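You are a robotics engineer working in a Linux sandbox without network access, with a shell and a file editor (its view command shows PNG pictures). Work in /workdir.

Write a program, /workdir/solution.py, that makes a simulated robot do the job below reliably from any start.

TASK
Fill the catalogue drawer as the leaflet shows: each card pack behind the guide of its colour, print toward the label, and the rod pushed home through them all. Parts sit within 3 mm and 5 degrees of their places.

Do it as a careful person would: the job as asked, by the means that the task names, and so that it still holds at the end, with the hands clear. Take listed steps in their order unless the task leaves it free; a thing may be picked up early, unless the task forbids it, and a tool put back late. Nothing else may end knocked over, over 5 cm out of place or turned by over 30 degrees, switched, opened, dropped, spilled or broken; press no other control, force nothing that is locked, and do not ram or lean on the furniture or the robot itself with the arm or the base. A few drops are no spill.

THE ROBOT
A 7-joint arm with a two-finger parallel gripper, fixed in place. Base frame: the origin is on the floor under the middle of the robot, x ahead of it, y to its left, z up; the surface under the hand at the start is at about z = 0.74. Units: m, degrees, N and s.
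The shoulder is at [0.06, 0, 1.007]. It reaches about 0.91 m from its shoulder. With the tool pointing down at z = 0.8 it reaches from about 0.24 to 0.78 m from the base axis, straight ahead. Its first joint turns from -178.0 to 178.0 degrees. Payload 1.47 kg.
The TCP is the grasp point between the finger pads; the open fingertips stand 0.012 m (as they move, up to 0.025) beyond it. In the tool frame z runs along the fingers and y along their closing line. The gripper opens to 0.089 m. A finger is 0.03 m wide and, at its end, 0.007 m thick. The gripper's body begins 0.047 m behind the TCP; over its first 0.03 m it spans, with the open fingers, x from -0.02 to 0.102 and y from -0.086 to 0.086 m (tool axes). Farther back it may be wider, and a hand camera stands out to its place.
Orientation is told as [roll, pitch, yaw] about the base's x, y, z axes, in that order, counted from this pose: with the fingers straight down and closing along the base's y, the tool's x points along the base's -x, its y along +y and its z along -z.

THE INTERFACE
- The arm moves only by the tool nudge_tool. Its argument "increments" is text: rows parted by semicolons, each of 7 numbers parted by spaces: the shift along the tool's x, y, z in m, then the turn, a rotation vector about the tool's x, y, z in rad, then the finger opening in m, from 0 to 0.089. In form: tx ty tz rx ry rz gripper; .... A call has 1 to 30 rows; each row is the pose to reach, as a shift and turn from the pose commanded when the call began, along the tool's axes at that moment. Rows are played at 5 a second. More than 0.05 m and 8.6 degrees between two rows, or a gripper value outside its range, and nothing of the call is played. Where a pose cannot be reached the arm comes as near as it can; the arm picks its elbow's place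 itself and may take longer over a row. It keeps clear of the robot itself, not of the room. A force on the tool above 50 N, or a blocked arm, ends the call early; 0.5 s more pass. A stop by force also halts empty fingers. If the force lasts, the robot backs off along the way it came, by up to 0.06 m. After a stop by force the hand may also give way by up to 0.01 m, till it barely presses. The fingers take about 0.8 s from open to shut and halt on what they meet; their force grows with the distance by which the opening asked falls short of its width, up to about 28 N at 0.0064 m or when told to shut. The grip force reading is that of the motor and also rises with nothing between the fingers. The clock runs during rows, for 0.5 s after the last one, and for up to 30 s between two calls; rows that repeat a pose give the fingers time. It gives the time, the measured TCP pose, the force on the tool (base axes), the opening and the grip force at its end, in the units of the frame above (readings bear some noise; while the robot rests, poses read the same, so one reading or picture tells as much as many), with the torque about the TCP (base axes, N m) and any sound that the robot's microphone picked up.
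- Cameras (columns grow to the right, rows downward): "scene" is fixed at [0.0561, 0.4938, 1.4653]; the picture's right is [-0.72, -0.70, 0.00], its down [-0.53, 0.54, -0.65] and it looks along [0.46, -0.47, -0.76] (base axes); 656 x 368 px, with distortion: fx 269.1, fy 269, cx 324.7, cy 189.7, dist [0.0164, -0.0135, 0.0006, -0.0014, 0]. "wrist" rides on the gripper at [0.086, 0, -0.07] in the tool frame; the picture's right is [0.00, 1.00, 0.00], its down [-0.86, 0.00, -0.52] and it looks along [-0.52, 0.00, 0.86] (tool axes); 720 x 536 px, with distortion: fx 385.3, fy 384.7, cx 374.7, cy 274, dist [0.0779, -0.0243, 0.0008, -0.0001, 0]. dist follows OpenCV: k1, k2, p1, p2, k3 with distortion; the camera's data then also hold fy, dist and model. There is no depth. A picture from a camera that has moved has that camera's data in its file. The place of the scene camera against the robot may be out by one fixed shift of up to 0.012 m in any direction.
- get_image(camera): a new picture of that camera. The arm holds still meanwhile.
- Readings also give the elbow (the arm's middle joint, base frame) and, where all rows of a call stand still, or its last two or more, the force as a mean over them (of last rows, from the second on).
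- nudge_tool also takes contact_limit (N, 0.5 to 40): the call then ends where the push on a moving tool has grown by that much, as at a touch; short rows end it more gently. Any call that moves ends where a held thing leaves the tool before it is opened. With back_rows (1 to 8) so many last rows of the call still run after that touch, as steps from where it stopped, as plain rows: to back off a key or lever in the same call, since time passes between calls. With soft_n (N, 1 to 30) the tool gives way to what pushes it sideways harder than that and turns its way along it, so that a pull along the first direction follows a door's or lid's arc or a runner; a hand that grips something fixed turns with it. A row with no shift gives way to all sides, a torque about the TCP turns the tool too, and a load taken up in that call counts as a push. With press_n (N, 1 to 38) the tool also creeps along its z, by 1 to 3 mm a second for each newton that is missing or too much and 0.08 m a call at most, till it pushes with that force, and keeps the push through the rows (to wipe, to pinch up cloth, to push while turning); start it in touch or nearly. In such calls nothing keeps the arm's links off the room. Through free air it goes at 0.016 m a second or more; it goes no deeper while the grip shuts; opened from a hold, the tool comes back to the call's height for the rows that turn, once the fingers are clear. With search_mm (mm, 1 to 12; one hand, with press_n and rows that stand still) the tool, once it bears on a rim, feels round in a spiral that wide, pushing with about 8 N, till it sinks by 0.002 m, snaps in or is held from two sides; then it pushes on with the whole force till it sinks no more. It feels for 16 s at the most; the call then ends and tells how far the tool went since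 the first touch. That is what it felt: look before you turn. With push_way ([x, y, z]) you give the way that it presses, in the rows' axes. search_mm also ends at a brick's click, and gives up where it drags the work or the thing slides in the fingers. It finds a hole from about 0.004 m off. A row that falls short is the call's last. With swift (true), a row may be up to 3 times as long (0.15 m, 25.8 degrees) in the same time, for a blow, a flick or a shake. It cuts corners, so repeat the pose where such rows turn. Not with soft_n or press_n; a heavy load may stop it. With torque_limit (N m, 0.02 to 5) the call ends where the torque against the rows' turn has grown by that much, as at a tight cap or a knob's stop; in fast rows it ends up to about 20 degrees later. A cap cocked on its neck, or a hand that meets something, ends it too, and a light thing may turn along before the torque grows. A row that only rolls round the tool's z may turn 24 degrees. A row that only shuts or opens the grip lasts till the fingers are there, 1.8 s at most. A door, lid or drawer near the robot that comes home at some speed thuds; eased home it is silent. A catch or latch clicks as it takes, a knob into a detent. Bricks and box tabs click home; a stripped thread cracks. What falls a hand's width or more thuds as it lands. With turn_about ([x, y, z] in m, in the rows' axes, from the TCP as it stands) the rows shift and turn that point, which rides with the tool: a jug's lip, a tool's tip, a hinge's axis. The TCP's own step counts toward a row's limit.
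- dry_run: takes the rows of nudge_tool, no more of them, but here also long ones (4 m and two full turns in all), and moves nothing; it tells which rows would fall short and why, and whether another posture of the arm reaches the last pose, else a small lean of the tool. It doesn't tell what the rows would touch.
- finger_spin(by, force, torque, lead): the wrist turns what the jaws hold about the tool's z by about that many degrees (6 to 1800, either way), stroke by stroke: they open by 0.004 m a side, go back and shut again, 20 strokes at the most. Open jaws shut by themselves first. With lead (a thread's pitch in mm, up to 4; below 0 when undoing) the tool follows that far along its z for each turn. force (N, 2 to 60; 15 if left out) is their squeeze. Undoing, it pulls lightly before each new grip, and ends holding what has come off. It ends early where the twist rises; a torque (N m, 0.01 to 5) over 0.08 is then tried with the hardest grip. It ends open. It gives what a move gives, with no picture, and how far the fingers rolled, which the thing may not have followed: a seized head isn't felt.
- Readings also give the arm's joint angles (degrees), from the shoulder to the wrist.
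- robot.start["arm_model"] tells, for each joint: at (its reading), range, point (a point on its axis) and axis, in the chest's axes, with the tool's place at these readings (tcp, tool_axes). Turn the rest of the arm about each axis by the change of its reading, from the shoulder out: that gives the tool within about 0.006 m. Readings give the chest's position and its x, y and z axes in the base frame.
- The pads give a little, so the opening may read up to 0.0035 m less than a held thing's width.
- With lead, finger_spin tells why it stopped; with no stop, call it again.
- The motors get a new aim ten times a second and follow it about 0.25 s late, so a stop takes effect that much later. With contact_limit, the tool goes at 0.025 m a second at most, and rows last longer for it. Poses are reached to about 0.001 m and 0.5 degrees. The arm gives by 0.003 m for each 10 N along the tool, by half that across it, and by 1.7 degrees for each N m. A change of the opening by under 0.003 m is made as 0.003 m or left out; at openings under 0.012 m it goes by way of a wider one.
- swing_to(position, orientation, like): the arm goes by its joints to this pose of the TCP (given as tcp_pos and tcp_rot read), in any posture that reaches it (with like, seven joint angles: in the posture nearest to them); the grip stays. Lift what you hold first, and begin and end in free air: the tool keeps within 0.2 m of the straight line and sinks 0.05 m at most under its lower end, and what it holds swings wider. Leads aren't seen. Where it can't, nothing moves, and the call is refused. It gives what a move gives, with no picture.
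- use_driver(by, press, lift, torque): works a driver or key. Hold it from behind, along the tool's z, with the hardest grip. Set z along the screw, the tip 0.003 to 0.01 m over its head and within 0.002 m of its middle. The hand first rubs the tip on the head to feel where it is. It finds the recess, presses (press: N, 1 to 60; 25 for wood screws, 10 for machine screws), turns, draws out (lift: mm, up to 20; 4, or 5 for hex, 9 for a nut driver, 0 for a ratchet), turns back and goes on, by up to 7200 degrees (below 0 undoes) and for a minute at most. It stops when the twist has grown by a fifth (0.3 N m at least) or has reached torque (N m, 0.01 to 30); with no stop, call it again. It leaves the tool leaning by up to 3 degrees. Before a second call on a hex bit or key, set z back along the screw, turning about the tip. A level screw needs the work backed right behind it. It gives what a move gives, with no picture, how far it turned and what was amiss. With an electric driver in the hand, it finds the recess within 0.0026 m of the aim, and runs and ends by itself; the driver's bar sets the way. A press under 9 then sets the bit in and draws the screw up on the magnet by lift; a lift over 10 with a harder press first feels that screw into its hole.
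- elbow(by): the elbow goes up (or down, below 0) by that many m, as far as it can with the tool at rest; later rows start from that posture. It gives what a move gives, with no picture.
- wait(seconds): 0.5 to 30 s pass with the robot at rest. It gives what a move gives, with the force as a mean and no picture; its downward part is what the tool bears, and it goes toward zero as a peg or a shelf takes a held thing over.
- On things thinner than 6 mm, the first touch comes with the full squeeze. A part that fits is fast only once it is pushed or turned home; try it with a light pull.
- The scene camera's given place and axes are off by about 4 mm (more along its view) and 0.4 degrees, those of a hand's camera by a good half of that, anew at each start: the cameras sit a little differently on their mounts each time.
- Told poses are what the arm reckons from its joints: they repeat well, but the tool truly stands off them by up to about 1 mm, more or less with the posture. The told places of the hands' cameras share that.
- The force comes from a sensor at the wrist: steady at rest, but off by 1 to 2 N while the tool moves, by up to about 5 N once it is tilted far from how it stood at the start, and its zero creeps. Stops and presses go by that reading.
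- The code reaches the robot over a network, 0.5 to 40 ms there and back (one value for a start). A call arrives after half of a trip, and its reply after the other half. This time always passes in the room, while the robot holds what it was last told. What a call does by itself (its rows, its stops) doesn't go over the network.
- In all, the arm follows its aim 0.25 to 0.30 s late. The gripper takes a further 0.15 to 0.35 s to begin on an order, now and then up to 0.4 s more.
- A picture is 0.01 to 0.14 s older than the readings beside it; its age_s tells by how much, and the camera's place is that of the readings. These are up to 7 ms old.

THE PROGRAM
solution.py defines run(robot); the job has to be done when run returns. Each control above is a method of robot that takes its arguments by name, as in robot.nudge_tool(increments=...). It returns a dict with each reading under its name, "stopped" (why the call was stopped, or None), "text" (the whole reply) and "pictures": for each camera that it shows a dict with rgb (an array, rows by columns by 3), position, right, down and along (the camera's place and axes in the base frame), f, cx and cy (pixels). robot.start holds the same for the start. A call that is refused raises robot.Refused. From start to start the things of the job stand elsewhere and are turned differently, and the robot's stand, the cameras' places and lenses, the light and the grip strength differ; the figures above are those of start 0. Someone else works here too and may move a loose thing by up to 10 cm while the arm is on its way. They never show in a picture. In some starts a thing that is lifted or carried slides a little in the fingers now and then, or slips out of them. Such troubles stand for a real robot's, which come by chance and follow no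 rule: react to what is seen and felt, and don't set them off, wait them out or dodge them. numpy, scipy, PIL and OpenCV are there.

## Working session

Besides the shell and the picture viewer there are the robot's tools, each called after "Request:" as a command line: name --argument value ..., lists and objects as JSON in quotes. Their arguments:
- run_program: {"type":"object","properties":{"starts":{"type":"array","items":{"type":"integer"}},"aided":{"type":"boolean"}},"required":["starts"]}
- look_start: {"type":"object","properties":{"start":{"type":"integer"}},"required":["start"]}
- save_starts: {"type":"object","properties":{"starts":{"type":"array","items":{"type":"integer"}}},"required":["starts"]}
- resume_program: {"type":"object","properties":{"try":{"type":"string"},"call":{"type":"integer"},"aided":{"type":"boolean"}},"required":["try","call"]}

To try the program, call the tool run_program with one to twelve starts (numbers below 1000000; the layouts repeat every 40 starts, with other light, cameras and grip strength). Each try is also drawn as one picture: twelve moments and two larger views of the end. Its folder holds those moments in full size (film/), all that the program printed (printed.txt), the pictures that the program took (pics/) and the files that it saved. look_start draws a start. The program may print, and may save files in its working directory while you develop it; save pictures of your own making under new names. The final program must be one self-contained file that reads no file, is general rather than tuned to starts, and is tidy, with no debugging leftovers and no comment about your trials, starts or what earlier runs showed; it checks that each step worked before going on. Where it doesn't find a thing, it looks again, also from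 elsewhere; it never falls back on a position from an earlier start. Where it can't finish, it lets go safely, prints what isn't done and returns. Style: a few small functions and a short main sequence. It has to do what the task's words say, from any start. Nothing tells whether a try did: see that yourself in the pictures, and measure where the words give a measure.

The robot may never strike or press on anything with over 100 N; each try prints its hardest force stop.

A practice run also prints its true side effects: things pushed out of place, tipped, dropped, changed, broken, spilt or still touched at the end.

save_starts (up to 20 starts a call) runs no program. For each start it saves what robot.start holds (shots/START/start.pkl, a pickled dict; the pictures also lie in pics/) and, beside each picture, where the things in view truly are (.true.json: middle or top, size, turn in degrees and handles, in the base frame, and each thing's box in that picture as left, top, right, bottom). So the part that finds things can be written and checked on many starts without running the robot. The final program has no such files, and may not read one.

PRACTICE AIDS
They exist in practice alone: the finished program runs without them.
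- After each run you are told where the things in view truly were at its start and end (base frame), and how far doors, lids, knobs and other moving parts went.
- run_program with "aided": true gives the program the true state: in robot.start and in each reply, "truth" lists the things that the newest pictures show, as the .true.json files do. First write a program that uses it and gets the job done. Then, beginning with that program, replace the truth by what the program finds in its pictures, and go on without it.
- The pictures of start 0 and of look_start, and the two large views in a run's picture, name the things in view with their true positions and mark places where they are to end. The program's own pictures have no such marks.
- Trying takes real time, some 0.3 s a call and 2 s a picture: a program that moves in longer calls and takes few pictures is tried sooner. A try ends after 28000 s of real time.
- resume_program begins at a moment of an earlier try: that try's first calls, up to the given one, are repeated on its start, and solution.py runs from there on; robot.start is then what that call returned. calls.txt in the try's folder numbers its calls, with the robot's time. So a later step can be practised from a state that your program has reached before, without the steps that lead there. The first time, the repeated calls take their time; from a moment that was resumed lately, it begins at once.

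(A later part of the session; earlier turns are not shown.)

```bash
cd /workdir; cat tmp/sum.sh; tmp/sum.sh 055 40 255 257 258 259 260 264 265 266 267 268 269 270 | grep -v "^FORCED\|^PRESSED\|^$" | cut -c1-260
```

```text
#!/bin/bash
# usage: sum.sh batch maxlines start...
b=$1; n=$2; shift 2
for s in "$@"; do echo "== $s"; awk '/LOCATED/{l=1} / grip \[/{if(l){sub(/.* grip/,"GRIP"); sub(/ t .*/,""); print}; l=0; next} /CAUGHT|DROPPED|PRESSED|LOCATED|REGRASP|SET DOWN|NUDGE|gripped 7|AGAIN|FORCED|beside -?[24]|corner [A-Za-z]* -?0.45|ROD|WAIT|FAILED|PUSH/' /workdir/runs/${b}_start$s/log.txt | sed 's/ chest.*//; s/  */ /g; s/forced release//; s/SET DOWN.*\[.* \(-\?[0-9.]*\) \?\] \[.*/down \1/; s/\(\[\| \)\(-\?[0-9]\{2,3\}\|-\?[1-9]\|-0\)\.[0-9]\?/\1\2/g; s/\[ /[/g; s/ \+\]/]/g; s/  */ /g' | cut -c1-78 | awk '/^(FORCED|DROPPED|AGAIN|NUDGE|PRESSED|ROD|WAIT|FAILED|PUSH)/{printf "\n%s",$0; f=/^FORCED/; next} /^CAUGHT/{if(f) printf " | C %s",$NF; else printf "\n%s",$0; f=0; next} {sub(/LOCATED [a-z]*( guide| pack)?/,"LOC"); printf " | %s",$0}' | grep -v "^AGAIN drawer 0.[0-9]* \[-\?[01]" | head -$n; done
== 255
CAUGHT white guide 50 | down 23 | LOC 0.87 0.26 [574 -77 785] [27 12 -91] | GRIP [0. 50 39] [180 15 90] |  beside -2
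DROPPED stopped in row 18: [549 74 962] 338
FAILED a part slipped out of the fingers | LOC 0.8 0.27 [528 60 785] [-30 -28 -75] | GRIP [0. -50 64] [180 -30 90]
== 257
 |  corner True -05 0.7 |  corner True -05 0.7
CAUGHT orange guide 41 | down 23 | LOC 0.87 0.23 [648 -185 784] [26 11 -89] | GRIP [0. 44 48] [180 0. 90]
CAUGHT orange guide 58 | down 6 | LOC 0.85 0.25 [658 -183 787] [29 13 -89] | GRIP [0. 38 48] [180 0. 90]
== 258
AGAIN guide stand 0.73 [-0 -6] 2
AGAIN guide stand 0.73 [0.1 -5] 2
CAUGHT white guide 65 | down 24 | LOC 0.72 0.31 [630 41 788] [-31 12 102] | GRIP [0. -50 39] [180 0. -90] |  corner True -05 -0
CAUGHT orange guide 44 | down 24 | LOC 0.82 0.22 [624 39 787] [-29 12 102] | GRIP [0. -50 39] [180 10 -90]
CAUGHT blue guide 75 | down 33 | LOC 0.77 0.28 [634 41 790] [-33 13 102] | GRIP [0. -50 39] [180 0. -90]
AGAIN guide stand 0.76 [0. -0] 0.4
CAUGHT green guide 67 | down 25 | LOC 0.77 0.17 [630 40 789] [-31 12 102] | GRIP [0. -50 39] [180 0. -90] |  corner True 0.45 -0
== 259
CAUGHT white guide 39 | down 24 | LOC 0.85 0.26 [670 -131 785] [26 12 -72] | GRIP [0. 44 48] [180 0. 90]
DROPPED stopped in row 4: [428 308 862] 308
FAILED a part slipped out of the fingers | LOC 0.97 0.19 [428 309 746] [-0 -0 -93] | GRIP [0. 0. 61] [180 0. 90]
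CAUGHT purple pack 40 | down 3 | LOC 0.94 0.63 [655 -159 834] [-0 -0 -72] | GRIP [0. 0. 61] [180 0. 90] |  corner True 0.45 2
CAUGHT orange guide 39 | down 23 | LOC 0.83 0.23 [670 -132 784] [27 12 -72] | GRIP [0. 44 48] [180 0. 90] |  corner True 0.45 0.1 |  corner True 0.45 1
CAUGHT green guide 50 | down 23 | LOC 0.79 0.1 [669 -134 783] [26 11 -71] | GRIP [0. 44 48] [180 0. 90] |  beside 4
== 260
== 264
DROPPED stopped in row 6: [513 -329 962] 193
FAILED a part slipped out of the fingers | LOC 0.75 0.27 [509 -376 766] [1 -27 -114] | GRIP [0. -44 73] [180 0. 90]
CAUGHT white guide 49 | down 15 | LOC 0.87 0.26 [625 -86 784] [27 13 -80] | GRIP [0. 44 48] [180 0. 90]
== 265
AGAIN drawer 0.78 [2 3] 5
DROPPED stopped in row 17: [537 -66 961] 244
FAILED a part slipped out of the fingers | LOC 0.88 0.68 [509 -141 807] [145 -89 101] | REGRASP 75 [179 -30 -22] [-90 -23 180] | GRIP [-0 3 37] [-90 -0 60] |  gripped 76 20 [-0, -0, 0.7] | down 0.9 | LOC 0.78 0.27 [578 -222 816] [-90 -23 90] | GRIP [0. -38 39]
CAUGHT purple pack 41 | down 20 | LOC 0.96 0.72 [566 -240 834] [0.1 0. -88] | GRIP [0. 0. 61] [180 0. 90]
== 266
AGAIN drawer 0.83 [-54 -60] -0
AGAIN guide stand 0.74 [2 -1] 0.4
AGAIN guide stand 0.7 [1 -1] 0.4
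DROPPED stopped in row 15: [681 -22 961] 267
FAILED a part slipped out of the fingers | LOC 0.82 0.64 [659 -96 800] [-160 -61 24]
NUDGE white guide [683 -71 784] [-14 -42 0.] [180 0. -8] | LOC 0.92 0.61 [662 -93 801] [-167 -58 29]
WAIT white guide | GRIP [0. 0. 61] [180 0. 90]
CAUGHT white pack 122 | down -0 | LOC 0.93 0.4 [706 -208 834] [-0 -0 -84] | GRIP [0. 0. 61] [180 0. 90] |  beside 2 | LOC 0.92 0.61 [666 -100 799] [-166 -60 29]
NUDGE white guide [690 -77 782] [-14 -42 0.] [180 0. -8] | LOC 0.98 0.55 [659 -96 755] [-171 -89 22]
WAIT white guide
WAIT purple guide
WAIT purple pack
WAIT orange guide
WAIT orange pack
WAIT blue guide
WAIT blue pack
WAIT yellow guide
WAIT yellow pack | GRIP [0. 0. 39] [180 -10 90]
DROPPED stopped in row 16: [691 -171 960] 628 stops so far: 
FAILED a part slipped out of the fingers | LOC 0.79 0.53 [664 -246 741] [92 90 0.] | LOC 0.88 0.6 [664 -247 741] [92 90 0.]
NUDGE green guide [662 -284 742] [44 -2 0.] [180 -12 -80] | LOC 0.92 0.63 [703 -250 743] [-23 88 -116]
WAIT green guide
WAIT green pack | GRIP [0. -20 48] [180 0. 90]
DROPPED stopped in row 5: [574 -420 961] 800 stops so far: 
FAILED a part slipped out of the fingers | LOC 0.96 0.56 [566 -492 774] [-177 -78 62]
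NUDGE red guide [582 -459 767] [-126 59 0.] [180 0. -41] | LOC 0.92 0.53 [485 -456 769] [99 -69 145]
AGAIN near guide stand [-2 5]
NUDGE red guide [501 -422 768] [-52 73 0.] [180 0. -43] | LOC 0.96 0.47 [481 -451 766] [99 -71 144] | REGRASP 75 [175 -48 -22] [-90 -23 180] | GRIP [-2 3 37] [-90 -0 60] |  gripped 75 18 [-1, -0, 0.1] | down 8 | LOC 0.85 0.34 [735 -187 817] [-89 -22 95] | GRIP
NUDGE white guide [691 -77 756] [0.3 -45 0.] [180 0. 36] | LOC 0.98 0.56 [659 -97 755] [-150 -89 1]
WAIT white guide
WAIT purple guide
WAIT purple pack
WAIT orange guide
WAIT orange pack
WAIT blue guide
WAIT blue pack
WAIT yellow guide
WAIT yellow pack | LOC 0.92 0.6 [703 -250 741] [93 90 0.]
NUDGE green guide [701 -287 742] [-2 -44 0.] [180 -12 -64] | LOC 0.87 0.61 [704 -289 745] [62 86 -31]
== 267
CAUGHT purple pack 33 | down 12 | LOC 0.9 0.67 [568 -109 834] [0. 0.1 -84] | GRIP [0. 0. 61] [180 0. 90]
== 268
CAUGHT yellow guide 61 | down  | LOC 0.83 0.2 [649 -97 786] [27 10 -77] | GRIP [0. 50 39] [180 10 90]
== 269
AGAIN pack stand 0.81 [-0 5] 1
== 270
DROPPED stopped in row 4: [635 342 961] 250
FAILED a part slipped out of the fingers | LOC 0.91 0.53 [647 392 762] [-0 62 -97]
WAIT purple pack | LOC 0.97 0.26 [637 321 750] [0.1 21 -97]
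NUDGE red pack [633 294 820] [-17 -139 0.] [180 0. 26] | LOC 0.9 0.25 [637 322 750] [-0 22 -97]
WAIT red pack
WAIT blue pack | GRIP [0. 0. 39] [180 0. 90] | LOC 1 0.55 [646 386 756] [0.3 55 -96]
NUDGE purple pack [643 363 787] [41 17 0.] [180 -12 30] | LOC 0.98 0.54 [647 386 756] [0. 55 -96]
WAIT purple pack | GRIP [0. 0. 61] [180 0. 90] | LOC 0.99 0.55 [647 387 755] [-0 55 -97]
NUDGE purple pack [644 363 787] [-36 27 0.] [180 0. 30] | LOC 0.99 0.55 [646 386 755] [-0 55 -97]
WAIT purple pack | GRIP [0. 0. 39] [180 0. 90] | LOC 0.99 0.54 [646 386 756] [0.1 55 -96]
NUDGE purple pack [643 362 787] [-44 5 0.] [180 0. 30] | LOC 1 0.56 [642 386 755] [0.1 56 -95]
NUDGE purple pack [639 361 786] [41 18 0.] [180 -12 31] | LOC 1 0.55 [642 386 756] [0.3 55 -95]
WAIT purple pack
WAIT blue pack | GRIP [0. 0. 39] [180 0. 90] | LOC 0.99 0.55 [642 385 756] [0.8 55 -95]
NUDGE purple pack [639 361 787] [-44 4 0.] [180 0. 31] | LOC 1 0.56 [637 385 756] [0.7 56 -94]
NUDGE purple pack [635 360 787] [-44 3 0.] [180 0. 31] | LOC 1 0.56 [633 384 756] [-0 56 -93]
NUDGE purple pack [631 359 787] [40 19 0.] [180 -12 31] | LOC 1 0.55 [633 384 756] [0.2 56 -93]
WAIT purple pack | LOC 0.78 0.55 [626 271 770] [-165 89 100]
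NUDGE blue pack [624 233 781] [44 -2 0.] [180 0. 23] | LOC 0.84 0.56 [630 271 770] [-157 89 109]
WAIT blue pack | GRIP [0. 0. 61] [180 0. 90] | LOC 0.99 0.28 [633 383 755] [-0 56 -93]
NUDGE purple pack [632 359 786] [117 -76 0.] [180 -12 -13] | LOC 0.51 0.55 [677 351 755] [0.9 56 -105]
AGAIN near pack stand [-27 -24] | LOC 0.54 0.52 [677 351 756] [-0 56 -106] | LOC 0.56 0.43 [681 360 737] [0.1 75 -106]
WAIT purple pack | LOC 0.75 0.5 [648 244 771] [-139 88 114] | REGRASP 75 [-179 15 -16] [90 0. 0.] | GRIP [13 -2 37] [90 -0 75] | LOC 0.62 0.53 [649 244 770] [-161 89 92] | REGRASP 75 [-179 15 -16] [90 0. 0.] | GRIP [13 -2 37] [90 -0 75] | LOC 0.62 0.52 [649 24
NUDGE blue pack [640 214 786] [-135 -33 0.] [180 0. 20] | LOC 0.42 0.44 [645 238 752] [-2 67 -107] | LOC 0.5 0.43 [646 235 748] [0. 54 -106] | LOC 0.5 0.45 [647 240 761] [0.1 76 -105] | LOC 0.45 0.45 [645 230 783] [-177 68 75]
```

```bash
cd /workdir; for s in 257 260; do echo == $s; grep -E "pack grip|follower grip|   down" runs/055_start$s/log.txt | grep -A1 -E "pack grip|follower" | grep -v "^--" | cut -c1-100 | paste - - ; done; diff tmp/src_v8/e_parts.py src/e_parts.py
```

```text
== 257
follower grip [ 0.  0. 54.] [180.   0.  90.] t 92.8	   down [0.1 0.4 0.1] [ 0.1 -0.2  0.2] [0.2, -0.3, -1.2]
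white pack grip [ 0.  0. 61.] [180.   0.  90.] t 170.1	   down [ 0.4 -0.1 19.4] [ 0.1 -0.1  0.1] [0.3, 0.2, -2.0]
purple pack grip [ 0.  0. 61.] [180. -10.  90.] t 238.2	   down [ 0.2 -0.1 19.5] [ 0.   0.  -0.1] [-0.1, 0.5, -1.9]
orange pack grip [ 0.  0. 61.] [180.   0.  90.] t 469.9	   down [ 0.8  0.8 36.6] [ 0.2 -0.2  0.2] [0.3, 0.2, -1.7]
blue pack grip [ 0.  0. 61.] [180.   0.  90.] t 537.6	   down [-0.2 -0.4 34.9] [ 0.1 -0.1 -0.3] [0.3, 0.0, -1.5]
yellow pack grip [ 0.  0. 61.] [180.   0.  90.] t 606.2	   down [ 0.1 -0.5 16.2] [-0.3 -0.1  0. ] [0.2, 0.4, -1.9]
green pack grip [ 0.  0. 61.] [180.   0.  90.] t 676.9	   down [-0.6 -0.3 35.7] [-0.1  0.2 -0. ] [0.4, 0.0, -1.6]
red pack grip [ 0.  0. 61.] [180.   0.  90.] t 743.6	   down [-0.5 -0.  35.2] [ 0.3  0.1 -0.2] [0.3, 0.1, -1.9]
== 260
follower grip [ 0.  0. 54.] [180.   0.  90.] t 129.4	   down [-0.1 -3.3  7.1] [-0.2  0.  -0. ] [0.6, 0.1, -1.0]
white pack grip [ 0.  0. 61.] [180.   0.  90.] t 214.9	   down [ 0.3  0.4 19.3] [0.  0.1 0. ] [-0.5, -0.2, -1.7]
purple pack grip [ 0.  0. 61.] [180.   0.  90.] t 290.7	   down [-0.3 -0.7 15.9] [-0.2  0.   0.2] [-0.8, -0.4, -1.3]
orange pack grip [ 0.  0. 61.] [180.   0.  90.] t 360.5	   down [ 0.4  0.7 35.3] [ 0.2  0.  -0.2] [-0.1, -0.6, -1.6]
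blue pack grip [ 0.  0. 61.] [180.   0.  90.] t 429.7	   down [ 0.2  0.6 35.4] [0.2 0.  0.3] [-0.3, -0.3, -1.4]
yellow pack grip [ 0.  0. 61.] [180.   0.  90.] t 498.5	   down [ 0.   0.5 16.2] [ 0.1  0.  -0.3] [-0.2, -0.6, -1.4]
green pack grip [ 0.  0. 61.] [180.   0.  90.] t 571.2	   down [ 0.6  0.1 35.3] [ 0.  -0.1 -0. ] [-0.6, -0.5, -1.4]
red pack grip [ 0.  0. 61.] [180.   0.  90.] t 639.4	   down [-0.7 -0.2 35.2] [ 0.1 -0.2 -0. ] [-0.5, -0.6, -1.5]
5a6,10
> # How far below its top a part may be held. The fingers don't fit between two guides, so a pack falls by as much
> # when it is let go, and the farther it falls, the more it jumps aside.
> DEPTHS = {'follower': (24, 14), 'pack': (14, 9), 'guide': (36, 27, 19, 11, 2, 7, -6, -11)}
> 
> 
11c16
<     return pose(SLOTS[list(TABS).index(colour)] - (15.2 if colour == 'white' else 16) * (kind == 'pack'), 0, 14)
---
>     return pose(SLOTS[list(TABS).index(colour)] - (15.5 if colour == 'white' else 16) * (kind == 'pack'), 0, 14)
53c58
<     for depth, (side, lean, y) in itertools.product((36, 27, 19, 11, 2, 7, -6, -11), ranked(options, effort, part.fumbles)):
---
>     for depth, (side, lean, y) in itertools.product(DEPTHS[part.kind], ranked(options, effort, part.fumbles)):
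72c77
<             quality = fit(part, [view], desk.things, (1.5, 1 * ('guide' not in part.name), 0, 0, 1, 1), (4, 3, 2))
---
>             quality = fit(part, [view], desk.things, (1.5, 1 * (part.kind != 'guide'), 0, 0, 1, 1), (4, 3, 2))
98,99c103,104
<     arm.travel(arm.lifted(pose(z=35) @ tool, SWING), SWING)
<     arm.move(pose(z=-4) @ tool, step=3, contact_limit=3)
---
>     arm.travel(arm.lifted(backed(tool, 50), SWING), SWING)
>     arm.move(backed(tool, 50), backed(tool, -4), step=3, contact_limit=3)
120c125
<     if 'pack' in part.name:
---
>     if part.kind == 'pack':
126c131
<     log('   hand', round(quality, 2) if 'pack' in part.name else fits, (inv(held) @ part.place)[:3, 3], angles_of(inv(held) @ part.place))  # dbg
---
>     log('   hand', round(quality, 2) if part.kind == 'pack' else fits, (inv(held) @ part.place)[:3, 3], angles_of(inv(held) @ part.place))  # dbg
163c168
<         arm.travel(raised(hold_at(desk, part), CARRY))
---
>         arm.travel(arm.lifted(hold_at(desk, part), CARRY + 12))
168,169c173,174
<     if see_hold(desk, part, view) or 'pack' not in part.name:
<         (lower_guide if 'guide' in part.name else lower_block)(arm, desk, part, 14.5 + lift)
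---
>     if see_hold(desk, part, view) or part.kind != 'pack':
>         (lower_guide if part.kind == 'guide' else lower_block)(arm, desk, part, 14.5 + lift)
188c193
<     set_down(arm, desk, part, min(ASKEW if 'guide' in part.name else (ON_FRONT, ON_FRONT @ pose(yaw=180)), key=effort))
---
>     set_down(arm, desk, part, min(ASKEW if part.kind == 'guide' else (ON_FRONT, ON_FRONT @ pose(yaw=180)), key=effort))
203c208
<     part.place = place @ pose(*shift[:2, 3] * seated * ('guide' not in part.name))
---
>     part.place = place @ pose(*shift[:2, 3] * seated * (part.kind != 'guide'))
```

```bash
cd /workdir/tmp; python tol.py 046 2>&1 | cut -c1-110 | tail -16; cd ..; for s in 257; do echo == $s; grep -E "pack grip|follower grip|   down" runs/046_start$s/log.txt | grep -A1 -E "pack grip|follower" | grep -v "^--" | cut -c1-100 | paste - - ; done; ls runs | grep -E "^0(47|48|49|50|51)"
```

```text
252 seen [-0.2  0.1  0.4 -0.6 -0.5 -1.4  0.3  0.3] filled [-0.9  0.0 -0.0 -1.0 -1.0 -2.1  0.9  0.4] end [-0.9 
253 seen [-1.6 -0.5  0.1 -0.6  0.1  1.2 -0.4 -0.0] filled [-2.5 -1.2 -0.6 -1.0 -0.8  1.0  0.3  0.4] end [-2.5 
254 seen [ 0.5  0.7  1.0 -0.0 -0.4  0.5  0.1  0.5] filled [ 0.5  0.1  1.0  0.0 -1.3  0.7  0.5  0.0] end [ 0.5 
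256 seen [-0.2  0.6  0.1  0.6 -0.1 -1.7 -0.3  0.9] filled [-0.3  0.3  0.2  0.9 -0.3 -2.5  0.4  0.7] end [-0.3 
257 seen [-0.2  0.1  0.2 -2.0  0.5 -2.2 -0.1  0.3] filled [-1.0 -1.0 -0.0 -3.0  0.0 -3.0  0.0  0.5] end [-1.0 
259 seen [ 0.2  1.0  0.4 -0.8  1.1 -0.1  0.7 -0.3] filled [-0.3  0.1 -0.2 -1.4  0.9 -0.3  1.3 -0.0] end [-0.3 
260 seen [-0.7 -1.8  0.2 -1.9 -0.7  1.1  0.3  0.4] filled [-2.1 -3.0 -0.6 -2.9 -1.0  0.7  0.9  1.0] end [-2.1 
261 seen [ 0.1 -0.1 -0.2 -0.4  0.2  0.1  0.3 -0.6] filled [-0.8 -1.1 -1.1 -1.1  0.2 -0.5  1.5 -0.8] end [-0.8 
262 seen [-1.2 -1.2 -0.2 -0.8 -0.4  1.8  0.2  0.0] filled [-2.3 -1.8 -0.4 -1.4 -0.7  2.2  0.7  0.6] end [-2.3 
263 seen [-0.3  0.4  0.9 -0.2  1.7 -0.1  0.1  0.1] filled [-0.9  0.0  1.0 -0.0  2.0 -0.1  0.9  0.4] end [-0.9 
seen [-0.4 -0.1  0.3 -0.7  0.1 -0.1  0.1  0.2] [ 0.6  0.8  0.4  0.8  0.7  1.3  0.3  0.4]
filled [-1.1 -0.8 -0.1 -1.1 -0.2 -0.4  0.7  0.3] [ 0.9  1.0  0.7  1.2  1.0  1.6  0.4  0.5]
end [-1.1 -0.9 -0.6 -1.6 -0.3 -0.4  0.7  0.3] [ 0.9  1.0  1.4  1.4  1.0  1.6  0.4  0.5]
guides [-0.1 -0.2 -0.5 -0.4 -0.5 -0.5  0.1] [ 0.3  0.5  0.3  0.5  0.4  0.4  0.4]
== 257
follower grip [ 0.  0. 51.] [180.   0.  90.] t 93.2	   down [0.4 2.5 5.6] [0.2 0.  0. ] [0.8, 0.3, 2.3]
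white pack grip [ 0.  0. 48.] [180.   0.  90.] t 168.2	   down [ 0.3 -0.  31.6] [-0.   0.1 -0. ] [0.3, 0.0, -1.8]
purple pack grip [ 0.  0. 48.] [180. -10.  90.] t 238.2	   down [ 0.2 -0.9 31.8] [-0.   0.  -0.1] [0.0, 0.2, -1.6]
orange pack grip [  0. -44.  48.] [180.   0.  90.] t 305.6	   down [ 0.1 -0.7 28.6] [-0.5  0.2  0.1] [0.5, 0.5, -1.9]
blue pack grip [ 0. 44. 48.] [180.   0.  90.] t 373.9	   down [-1.1  0.5 29.7] [-0.1  0.2 -0.2] [0.4, 0.5, -1.8]
yellow pack grip [ 0.  0. 48.] [180.   0.  90.] t 440.3	   down [ 0.4 -0.5 28.9] [0.  0.2 0.1] [0.4, 0.3, -1.5]
green pack grip [  0. -44.  48.] [180.   0.  90.] t 512.2	   down [-0.3  0.  28.7] [-0.  -0.2 -0. ] [0.2, 0.3, -1.5]
red pack grip [ 0. 44. 56.] [180. -10.  90.] t 579.0	   down [-0.8 -0.5 29.7] [-0.1 -0.   0. ] [2.9, -0.2, -1.1]
047_start257
048_start257
049_start257
050_start257
051_start257
```

```bash
cd /workdir/tmp; cat placed2.py; ls -t *.py | head -20; cat x20.py; cat res.py
```

```text
import glob,re,sys,numpy as np
np.set_printoptions(precision=2,suppress=True,linewidth=200)
num=lambda l:[float(x) for x in re.findall(r'-?\d+\.?\d*',l)]
R=[];N=[]
for d in sorted(sum((glob.glob(f'/workdir/runs/{b}_*') for b in sys.argv[1:]),[])):
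    for l in open(d+'/log.txt'):
        if ' grip [' in l: name=l.split(' grip')[0]; g=num(l)
        if l.startswith('   hand'): h=num(l)
        if l.startswith('   down'): dn=num(l)
        if 'placed' in l and 'pack' in name and num(l)[0]>0.5: R.append([g[2],g[4],g[5]]+h[1:7]+dn[:9]+num(l)); N.append(name)
R=np.array(R);N=np.array(N); x=R[:,19]
for n in np.unique(N): print(n,(N==n).sum(),x[N==n].mean().round(2),x[N==n].std().round(2),'lift',R[N==n,11].mean().round(1))
k=N!='white pack'
print(np.histogram(x[k],np.arange(-3.25,3.3,.5))[0])
for i,n in enumerate('gz lean side hx hy hz hr hp hyaw dx dy dz dr dp dyaw fx fy fz q x y z r p yaw'.split()):
    print(n,R[k,i].mean().round(2),R[k,i].std().round(2),np.corrcoef(R[k,i],x[k])[0,1].round(2),np.corrcoef(abs(R[k,i]-np.median(R[k,i])),abs(x[k]))[0,1].round(2),end=' | ')
for s in (90,-90):
  for lean in np.unique(R[:,1]):
    m=k&(R[:,1]==lean)&(R[:,2]==s)
    if m.sum()>4: print('\n',s,lean,m.sum(),x[m].mean().round(2),x[m].std().round(2),R[m,11].mean().round(),end='')
t71.py
cfg2.py
x23.py
x22.py
x21.py
placed2.py
tol.py
x20.py
t70.py
cfg.py
t69.py
t68.py
mkset.py
t67.py
t66.py
t64.py
t63.py
x14.py
t65.py
data.py
def truth_offsets(robot, tag):
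    things = robot.get_image(camera='scene')['truth']
    things = things['things'] if isinstance(things, dict) and 'things' in things else things
    import pickle; pickle.dump(things, open(f'truth_{tag}.pkl', 'wb'))
plain_run, plain_rod = run, thread_rod
def thread_rod(arm, desk):
    arm.travel(raised(desk.rod.pose @ rod_grip(0, 0), 300)); truth_offsets(arm.robot, 'filled'); plain_rod(arm, desk)
def run(robot):
    plain_run(robot); truth_offsets(robot, 'end')
def resume(robot, run_, i, start=0):
    import pickle
    if 'arm_model' not in robot.start:
        robot.start['arm_model'] = pickle.load(open(f'/workdir/shots/{start}/start.pkl', 'rb'))['arm_model']
    arm = Arm(robot)
    tag, count, mount, tool, aim, width, L = pickle.load(open(f'/workdir/runs/{run_}/snaps.pkl', 'rb'))[i]
    desk = Desk(); desk.things.append(desk.leaflet)
    for t, (n, b, p, c, f) in zip(desk.things, L): t.name, t.boxes, t.faint, t.carrier, t.place = n, b, f, None, p
    for t, (n, b, p, c, f) in zip(desk.things, L):
        if c is not None: t.carrier = desk.things[c] if isinstance(c, int) else Thing('hand', [], tool); t.move_to(p)
    import os
    col = pickle.load(open(f'/workdir/runs/{run_}/colours.pkl', 'rb')) if os.path.exists(f'/workdir/runs/{run_}/colours.pkl') else {k: np.array(v) * 0.009 for k, v in PACKS.items()}
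    for t in desk.things: t.colour = col.get(t.name)
    arm.mount[:] = mount; arm.count = 0
    print('resumed', tag, np.abs(tool - arm.pose)[:3, 3])
    if width < 60: arm.opening = 0
    return arm, desk
```

```bash
cd /workdir/tmp; cat x21.py; echo ------; cat x22.py; echo -----; cat x23.py; cat cfg2.py; for r in 047 048 049 050 051; do echo == $r; head -c 1500 ../runs/${r}_start257/printed.txt; done; python placed2.py 055 | head -7;  python placed2.py 044 046 | head -8
```

```text
def packs_now(robot):
    T = robot.get_image(camera='scene')['truth']; T = T['things'] if isinstance(T, dict) else T
    return np.array([t['centre'] for t in T if t['name'] in ('card pack', 'catalogue drawer')]) * 1000
def insert_rod(arm, desk, lean, turn):
    rod = desk.rod
    def at(depth, z=0.0, y=0.0, pitch=0.0):
        return desk.drawer.pose @ pose(117, y, z + 24, pitch=pitch) @ pose(-117, 0, -24) @ rod_place(depth) @ pose(roll=turn) @ inv(rod.place)
    def force(): return np.array(arm.robot.wait(seconds=0.5)['force']) @ desk.drawer.pose[:3, :3]
    arm.travel(at(-25, 110), 130)
    arm.move(at(-25, 30), step=12); arm.move(at(-25), at(-8), step=4, contact_limit=4); F0 = force()
    arm.move(at(20), step=2, contact_limit=4)
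    P0 = packs_now(arm.robot)
    for z, y, pitch in TRIALS:
        ok = arm.move(at(22, z, y, pitch), at(150, z, y, pitch), step=4, contact_limit=6)
        P1 = packs_now(arm.robot); f = force() - F0
        arm.move(at(150), at(20), step=6); P2 = packs_now(arm.robot)
        print(z, y, pitch, ok, 'F', f, *[((b - a) @ desk.drawer.pose[:3, 0]).round().astype(int)[:6] for a, b in ((P0, P1), (P1, P2))]); P0 = P2
    raise SystemExit
def run(robot):
    arm, desk = resume(robot, RUN, -2, int(RUN[9:]) % 40)
    try: thread_rod(arm, desk)
    except SystemExit: pass
------
def packs_now(robot):
    T = robot.get_image(camera='scene')['truth']; T = T['things'] if isinstance(T, dict) else T
    return np.array([t['centre'] for t in T if t['name'] in ('card pack', 'catalogue drawer')]) * 1000
def insert_rod(arm, desk, lean, turn):
    rod = desk.rod
    def at(depth, z=0.0, y=0.0, pitch=0.0):
        return desk.drawer.pose @ pose(117, y, z + 24, pitch=pitch) @ pose(-117, 0, -24) @ rod_place(depth) @ pose(roll=turn) @ inv(rod.place)
    def force(): return np.array(arm.robot.wait(seconds=0.5)['force']) @ desk.drawer.pose[:3, :3]
    arm.travel(at(-25, 110), 130)
    arm.move(at(-25, 30), step=12); arm.move(at(-25), at(-8), step=4, contact_limit=4); F0 = force()
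    arm.move(at(20), step=2, contact_limit=4)
    P0 = packs_now(arm.robot)
    for z, step, depths in TRIALS:
        print('trial', z, step)
        for depth in depths:
            ok = arm.move(at(depth, z * depth / 150), step=step, contact_limit=6)
            P1 = packs_now(arm.robot); st = arm.robot.wait(seconds=0.5); arm.state = st; Rm = desk.drawer.pose[:3, :3]; w = inv(desk.drawer.pose) @ rod.pose
            print(depth, int(ok), apply(w, (-272, 0, 0))[1:], apply(w, (-70, 0, 0))[1:], 'F', np.array(st['force']) @ Rm - F0, 'T', (100 * np.array(st['ft_torque']) @ Rm).astype(int), ((P1 - P0) @ Rm[:, 0]).round().astype(int)[1:6]); P0 = P1
        arm.move(at(20), step=6); P0 = packs_now(arm.robot)
    raise SystemExit
def run(robot):
    arm, desk = resume(robot, RUN, -2, int(RUN[9:]) % 40)
    try: thread_rod(arm, desk)
    except SystemExit: pass
-----
def run(robot):
    arm, desk = resume(robot, RUN, SNAP, int(RUN[9:]) % 40)
    part = desk.part('purple pack'); part.carrier = arm; arm.held = arm.width
    res = {s: [] for s in STYLES}; rng = np.random.default_rng(1)
    arm.travel(desk.drawer.pose @ pose(25, 0, 72) @ inv(part.place))
    def cycle(k, h, steps):
        home = desk.drawer.pose @ pose(25, 0, 14); r = rng.normal(0, 0.3)
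        at = lambda z, x=0, y=0: pose(z=z) @ home @ pose(x, y, roll=r) @ inv(part.place)
        valid = True
        try:
            arm.move(at(max(h, 8) + 10, 0.5), at(h + 1), step=4, contact_limit=6)
            valid = abs((inv(home) @ part.pose)[2, 3] - h) < 3
        except Dropped:
            valid, steps = False, (10,); print('slip', end=' ')
        before = inv(home) @ part.pose
        for s in steps: arm.opening = 24 + s; arm.held = 0; arm.play([arm.aim] * 3)
        w = arm.width
        part.carrier, part.place = None, home
        arm.move(raised(arm.aim, 125), step=15); arm.opening = 89
        arm.travel(pose(*45 * desk.drawer.pose[:3, 0]) @ raised(arm.aim, CARRY))
        view = arm.picture(); best_fit(desk.drawer, [view], desk.things)
        home = part.place = desk.drawer.pose @ pose(25, 0, 14)
        q = best_fit(part, [view], desk.things, (8, 8, 0, 0, 0, 4))
        after = inv(home) @ part.pose
        if q < 0.7: return f'lost {q} {h} {steps}'
        if valid: res[h, steps].append((after[0, 3], after[1, 3], yaw_of(after), w))
        nh = STYLES[(k + 1) % len(STYLES)][0]
        grip = fingertips(0, 0, 75 - (nh - 3 if nh else 27), 90, 0); arm.opening = 34
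        arm.move(backed(part.pose @ grip, 40))
        if not (arm.move(part.pose @ grip, step=5, contact_limit=5) and arm.take(part, grip, 24)): return 'fumbled'
    for n, (k, s) in itertools.product(range(COUNT), enumerate(STYLES)):
        if why := cycle(k, *s):
            print(n, why); break
    for s, v in res.items():
        if v: v = np.array(v); print(s, 'mean', *v.mean(0).round(2), 'sd', *v.std(0).round(2), *np.sort(v[:, 0]).round(1))
    let_go(arm)
RUN, SNAP, COUNT, STYLES = '046_start257', 14, 30, [(30,(2,)),(22,(2,)),(22,(6,)),(14,(6,))]
== 047
resumed front [202.9 113.1 113.1]
-8 tip [133.2   0.3  22.8] hand [ 0.1 23.5] F [ 0.1  0.4 -1.3] T [-8. -0.  0.] dx [0 0 0 0 0 0 0 0] dz [0 0 0 0 0 0 0 0]
20 tip [106.2   0.   23.2] hand [-0.1 23.5] F [-0.7  0.1 -1. ] T [-4.  1. -2.] dx [0 0 0 0 0 0 0 0] dz [0 0 0 0 0 0 0 0]
60 tip [65.8  0.5 23.6] hand [ 0.3 24.3] F [-0.2  0.5 -1.3] T [ -6. -10.  -2.] dx [0 0 0 0 0 0 0 0] dz [0 0 0 0 0 0 0 0]
100 tip [25.4  0.  23.6] hand [-0.1 24.3] F [-0.2  0.5 -1.5] T [-2. -3. -8.] dx [0 0 0 0 0 0 0 0] dz [0 0 0 0 0 0 0 0]
125 tip [ 0.7  0.3 23. ] hand [ 0.1 23.7] F [-0.2  0.6 -1.7] T [-9. -4. -1.] dx [0 0 0 0 0 0 0 0] dz [0 0 0 0 0 0 0 0]
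150 tip [-24.1   0.4  23.4] hand [-0.1 24.1] F [-0.4  1.  -1.3] T [-10.  -4.  -4.] dx [0 0 0 0 0 0 0 0] dz [0 0 0 0 0 0 0 0]
free tip [-24.    0.4  23.5] hand [-0.1 24.2] F [-0.1  0.5 -0.8] T [-5. -9. -2.] dx [0 0 0 0 0 0 0 0] dz [0 0 0 0 0 0 0 0]
[0. 0. 0. 0. 0. 0. 0. 0.]
== 048
resumed front [202.9 113.1 113.1]
1 0 0 True F [ 1.9 -1.1  3. ] [ 0  0  0 -4 -1  0] [0 0 0 7 7 0]
0 1 0 False F [-2.1 -4.1  3.5] [ 0  0  0 -5 -2  0] [0 0 2 5 2 0]
0 -1 0 False F [-1.6 -0.7  4. ] [ 0  0 -4 -5 -3  0] [0 0 2 5 3 0]
0 0 -0.5 True F [ 2.8 -0.2  5. ] [ 0  0  0 -6 -6  0] [0 0 3 6 6 0]
2 0 0 True F [-0.1 -0.5  3.3] [ 0  0  0 -1 -7  0] [0 0 0 1 7 0]
0 0 -1 True F [1.2 0.  3.5] [ 0  0  0 -3 -6  0] [0 0 1 3 6 0]
0 2 0 True F [ 3.6 -1.9  3.9] [ 0  0 -7 -6 -6  0] [0 0 1 6 6 0]
0 -2 0 True F [2.4 2.8 3. ] [ 0  0  0 -6 -4  0] [0 0 0 6 4 0]
0 0 0.5 False F [ 0.1 -0.2  4.5] [ 0  0 -1 -6 -3  0] [0 0 7 6 3 0]
-1 0 0 False F [ 1.1 -0.5  4.2] [ 0  0 -5 -5 -1  0] [ -4  -4   1   1 -10  -4]
0 0 1 False F [-2.4 -1.1  2.8] [ 0 -3 -5 -5  0  0] [ 0  0 -1  5  1  0]
-2 0 0 False F [-2.9 -1.6  3.3] [ 0  0  1 -7  0  0] [ 0  0  4  7 -1  0]
== 049
resumed front [202.9 113.1 113.1]
trial 0 4
50 1 [ 1.1 23.7] [ 0.3 23.7] F [ 0.5 -0.3  0.1] T [-3  2  2] [0 0 0 0 0]
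75 1 [ 1.2 23.5] [ 0.5 23.5] F [ 0.4 -0.3  0.5] T [-3  3  2] [0 0 0 0 0]
100 1 [ 1.2 23.3] [ 0.4 23.3] F [-0.1 -0.1  0.4] T [-3 -1  0] [0 0 0 0 0]
125 1 [ 1.2 23.4] [ 0.4 23.4] F [0.3 0.1 0.4] T [-5  4  0] [0 0 0 0 0]
150 1 [ 1.5 23.3] [ 0.7 24.1] F [ 0.2 -0.2  1. ] T [ -5 -19   0] [ 0  0  0 -1  0]
trial 0 4
100 1 [ 1.5 22.9] [ 0.7 23.3] F [0.4 0.  0.3] T [-5  0  0] [0 0 0 0 0]
125 1 [ 1.2 23.1] [ 0.4 23.1] F [0.5 0.2 0.5] T [-10   2   0] [0 0 0 0 0]
150 1 [ 1.7 23.1] [ 0.9 23.9] F [ 1.4 -0.9  1.4] T [-7 -6  7] [ 0  0  0 -2  0]
trial 0 4
135 1 [ 1.3 22.8] [ 0.6 23.6] F [ 0.3 -0.2  0.9] T [ -3 -11   0] [0 0 0 0 0]
150 1 [ 1.4 23. ] [ 0.6 24.1] F [ 0.1 -0.1  1.1] T [ -5 -17   0] [ 0  0  0 -2  0]
trial 0 2
135 1 [ 1.7 22.7] [ 1.  23.5] F [ 0.7 -0.4  1.2] T [-9 -8  1] [ 0  0  0 -1  0]
150 1 [ 1.7 23.2] [ 0.9 24. ] F [ 0.8 -0.9  1.1] T [-7 -3  5] [ 0  0  0 -6  0]
trial 3 4
100 1 [ 1.3 24.8] [ 0.5 25.6] F [-0.1 -0.  -0.6] T [ -6 -12   0] [0 0 0 0 0]
135 1 [ 1.  25.7] [ 0.3 26.1] F [ 0.1  0.1 -0.3] T [-6 -7 -1] [0 0 0 0 0]
150 1 [ 1.4 25.7] [ 0.6 26.1] F [ 0.2 -0.8  0.1] T [-5 -5  2] [0 0 0 0 0]
trial 5 4
100 1 [ 1.1 25.7] [ 0.3 26.8] F [-0.6 -0.1 -0.8] T [-11 -18   1] [0 0 0 0 0]
135 1 [ 1.  26.2] [ 0.5 27.3] F [ 0.4 -1.6 -2.3] T [ -3 -21   8] [0 0 0 0 0]
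150 1 [ 0.7 26.5] [ 0.3 27.6] F [ 0.9 -1.5 -2.2] T [ -7 -19   6] [0 0 0 0 0]
== 050
resumed purple pack [0.2 0.1 0.1]
(0, (6,)) mean 0.07 0.13 -0.01 -0.01 29.39 sd 0.66 0.58 0.81 0.56 0.62 [-1.1 -1.  -1.  -1.  -0.4 -0.2 -0.2 -0.2 -0.1 -0.1  0.   0.   0.   0.1  0.2  0.4  0.5  0.5  0.5  0.6  0.6  0.9  1.2  1.5]
(30, (6,)) mean -0.03 0.12 0.18 -0.01 29.42 sd 0.79 0.65 0.73 0.62 1.06 [-2.1 -1.5 -1.1 -0.9 -0.6 -0.5 -0.3 -0.3 -0.1  0.   0.1  0.1  0.1  0.2  0.3  0.3  0.4  0.4  0.4  0.6  0.7  0.7  0.8  1.8]
(30, (2,)) mean -0.06 0.02 -0.36 -0.16 25.77 sd 0.54 0.6 0.81 0.57 0.3 [-1.1 -1.1 -0.9 -0.7 -0.7 -0.7 -0.4 -0.2 -0.1 -0.1 -0.1  0.   0.1  0.1  0.2  0.3  0.3  0.3  0.3  0.4  0.5  0.6  0.6  0.8]
(30, (-1, 2)) mean 0.13 0.13 0.0 -0.12 25.57 sd 0.64 0.42 0.71 0.6 0.56 [-1.  -0.9 -0.8 -0.7 -0.6 -0.4 -0.3 -0.2 -0.   0.2  0.2  0.3  0.4  0.4  0.4  0.4  0.4  0.5  0.5  0.5  0.6  1.1  1.2  1.3]
(30, (0.5, 4)) mean 0.08 0.19 0.02 -0.14 27.68 sd 0.59 0.5 1.21 0.64 0.55 [-0.9 -0.6 -0.6 -0.6 -0.5 -0.5 -0.3 -0.3 -0.2 -0.1  0.   0.1  0.1  0.2  0.2  0.2  0.3  0.3  0.4  0.5  0.6  0.8  1.   1.8]
(22, (6,)) mean -0.09 0.05 -0.17 -0.06 29.25 sd 0.65 0.5 0.89 0.58 0.58 [-1.8 -1.2 -0.9 -0.7 -0.5 -0.5 -0.4 -0.4 -0.3 -0.2 -0.1 -0.   0.1  0.1  0.2  0.2  0.2  0.2  0.3  0.3  0.5  0.6  1.   1.2]
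(14, (6,)) mean 0.05 0.12 0.21 0.14 29.16 sd 0.72 0.52 0.83 0.45 1.19 [-1.  -1.  -0.9 -0.9 -0.6 -0.5 -0.4 -0.3 -0.3 -0.3 -0.2 -0.2 -0.1 -0.   0.2  0.5  0.5  0.6  0.6  0.7  0.7  0.9  1.4  1.6]
== 051
resumed purple pack [0.2 0.1 0.1]
Traceback (most recent call last):
  File "solution.py", line 1732, in run
    if why := cycle(k, *s):
              ~~~~~^^^^^^^
  File "solution.py", line 1713, in cycle
    arm.travel(at(58, 0.5), 130)
    ~~~~~~~~~~^^^^^^^^^^^^^^^^^^
  File "solution.py", line 571, in travel
    arrived = self.move(self.lifted(self.aim, height), above) or \
              ~~~~~~~~~^^^^^^^^^^^^^^^^^^^^^^^^^^^^^^^^^^^^^^
  File "solution.py", line 561, in move
    return self.play([tool for start, end in legs for tool in between(start, end, step)], **options)
           ~~~~~~~~~^^^^^^^^^^^^^^^^^^^^^^^^^^^^^^^^^^^^^^^^^^^^^^^^^^^^^^^^^^^^^^^^^^^^^^^^^^^^^^^^
  File "solution.py", line 552, in play
    raise Dropped('a part slipped out of the fingers')
<run_path>.Dropped: a part slipped out of the fingers
blue pack 10 -0.1 0.47 lift 35.2
green pack 10 -0.3 1.35 lift 35.3
orange pack 11 0.01 0.48 lift 35.4
purple pack 10 0.12 0.44 lift 18.7
red pack 10 -0.03 0.52 lift 33.9
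white pack 12 -0.1 0.8 lift 19.4
yellow pack 11 -0.14 0.32 lift 16.5
blue pack 23 -0.37 0.95 lift 30.6
green pack 23 0.15 0.68 lift 29.4
orange pack 22 0.32 0.59 lift 29.3
purple pack 23 0.03 0.98 lift 31.1
red pack 21 -0.23 0.77 lift 32.0
white pack 24 0.0 0.36 lift 32.2
yellow pack 23 0.06 0.63 lift 29.3
[ 0  0  5  4 12 20 49 24 13  5  3  0  0]
numpy/lib/_function_base_impl.py:3065: RuntimeWarning: invalid value encountered in divide
  c /= stddev[:, None]
numpy/lib/_function_base_impl.py:3066: RuntimeWarning: invalid value encountered in divide
  c /= stddev[None, :]
numpy/lib/_function_base_impl.py:3065: RuntimeWarning: invalid value encountered in divide
  c /= stddev[:, None]
numpy/lib/_function_base_impl.py:3066: RuntimeWarning: invalid value encountered in divide
  c /= stddev[None, :]
```

```bash
cd /workdir/tmp; cat lv.py | head -30; python lv.py 055_start270 0 && cp a.png a1.png; python lv.py 055_start266 0; cp a.png a2.png
```

```text
# usage: lv.py run k  -> the 4 views of the k-th 'located' snap (negative from the end) with overlay of loose parts
from dbg import *
from d_job import Desk
run=sys.argv[1]; P=pics(run); S=pickle.load(open(f'/workdir/runs/{run}/snaps.pkl','rb'))
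i=[n for n,s in enumerate(S) if s[0]=='located'][int(sys.argv[2])]
desk,tag,count,mount,tool,width=load_desk(run,i,Desk)
loose=[t for t in desk.things if t.carrier is None and (t.name.split()[-1] in('guide','pack','follower','rod'))]
ims=[draw(View(P[c],mount,width),desk.things,loose,s=1,mask=False) for c in range(count-3,count+1)]
cv2.imwrite('/workdir/tmp/a.png',np.vstack([np.hstack(ims[:2]),np.hstack(ims[2:])]))
```

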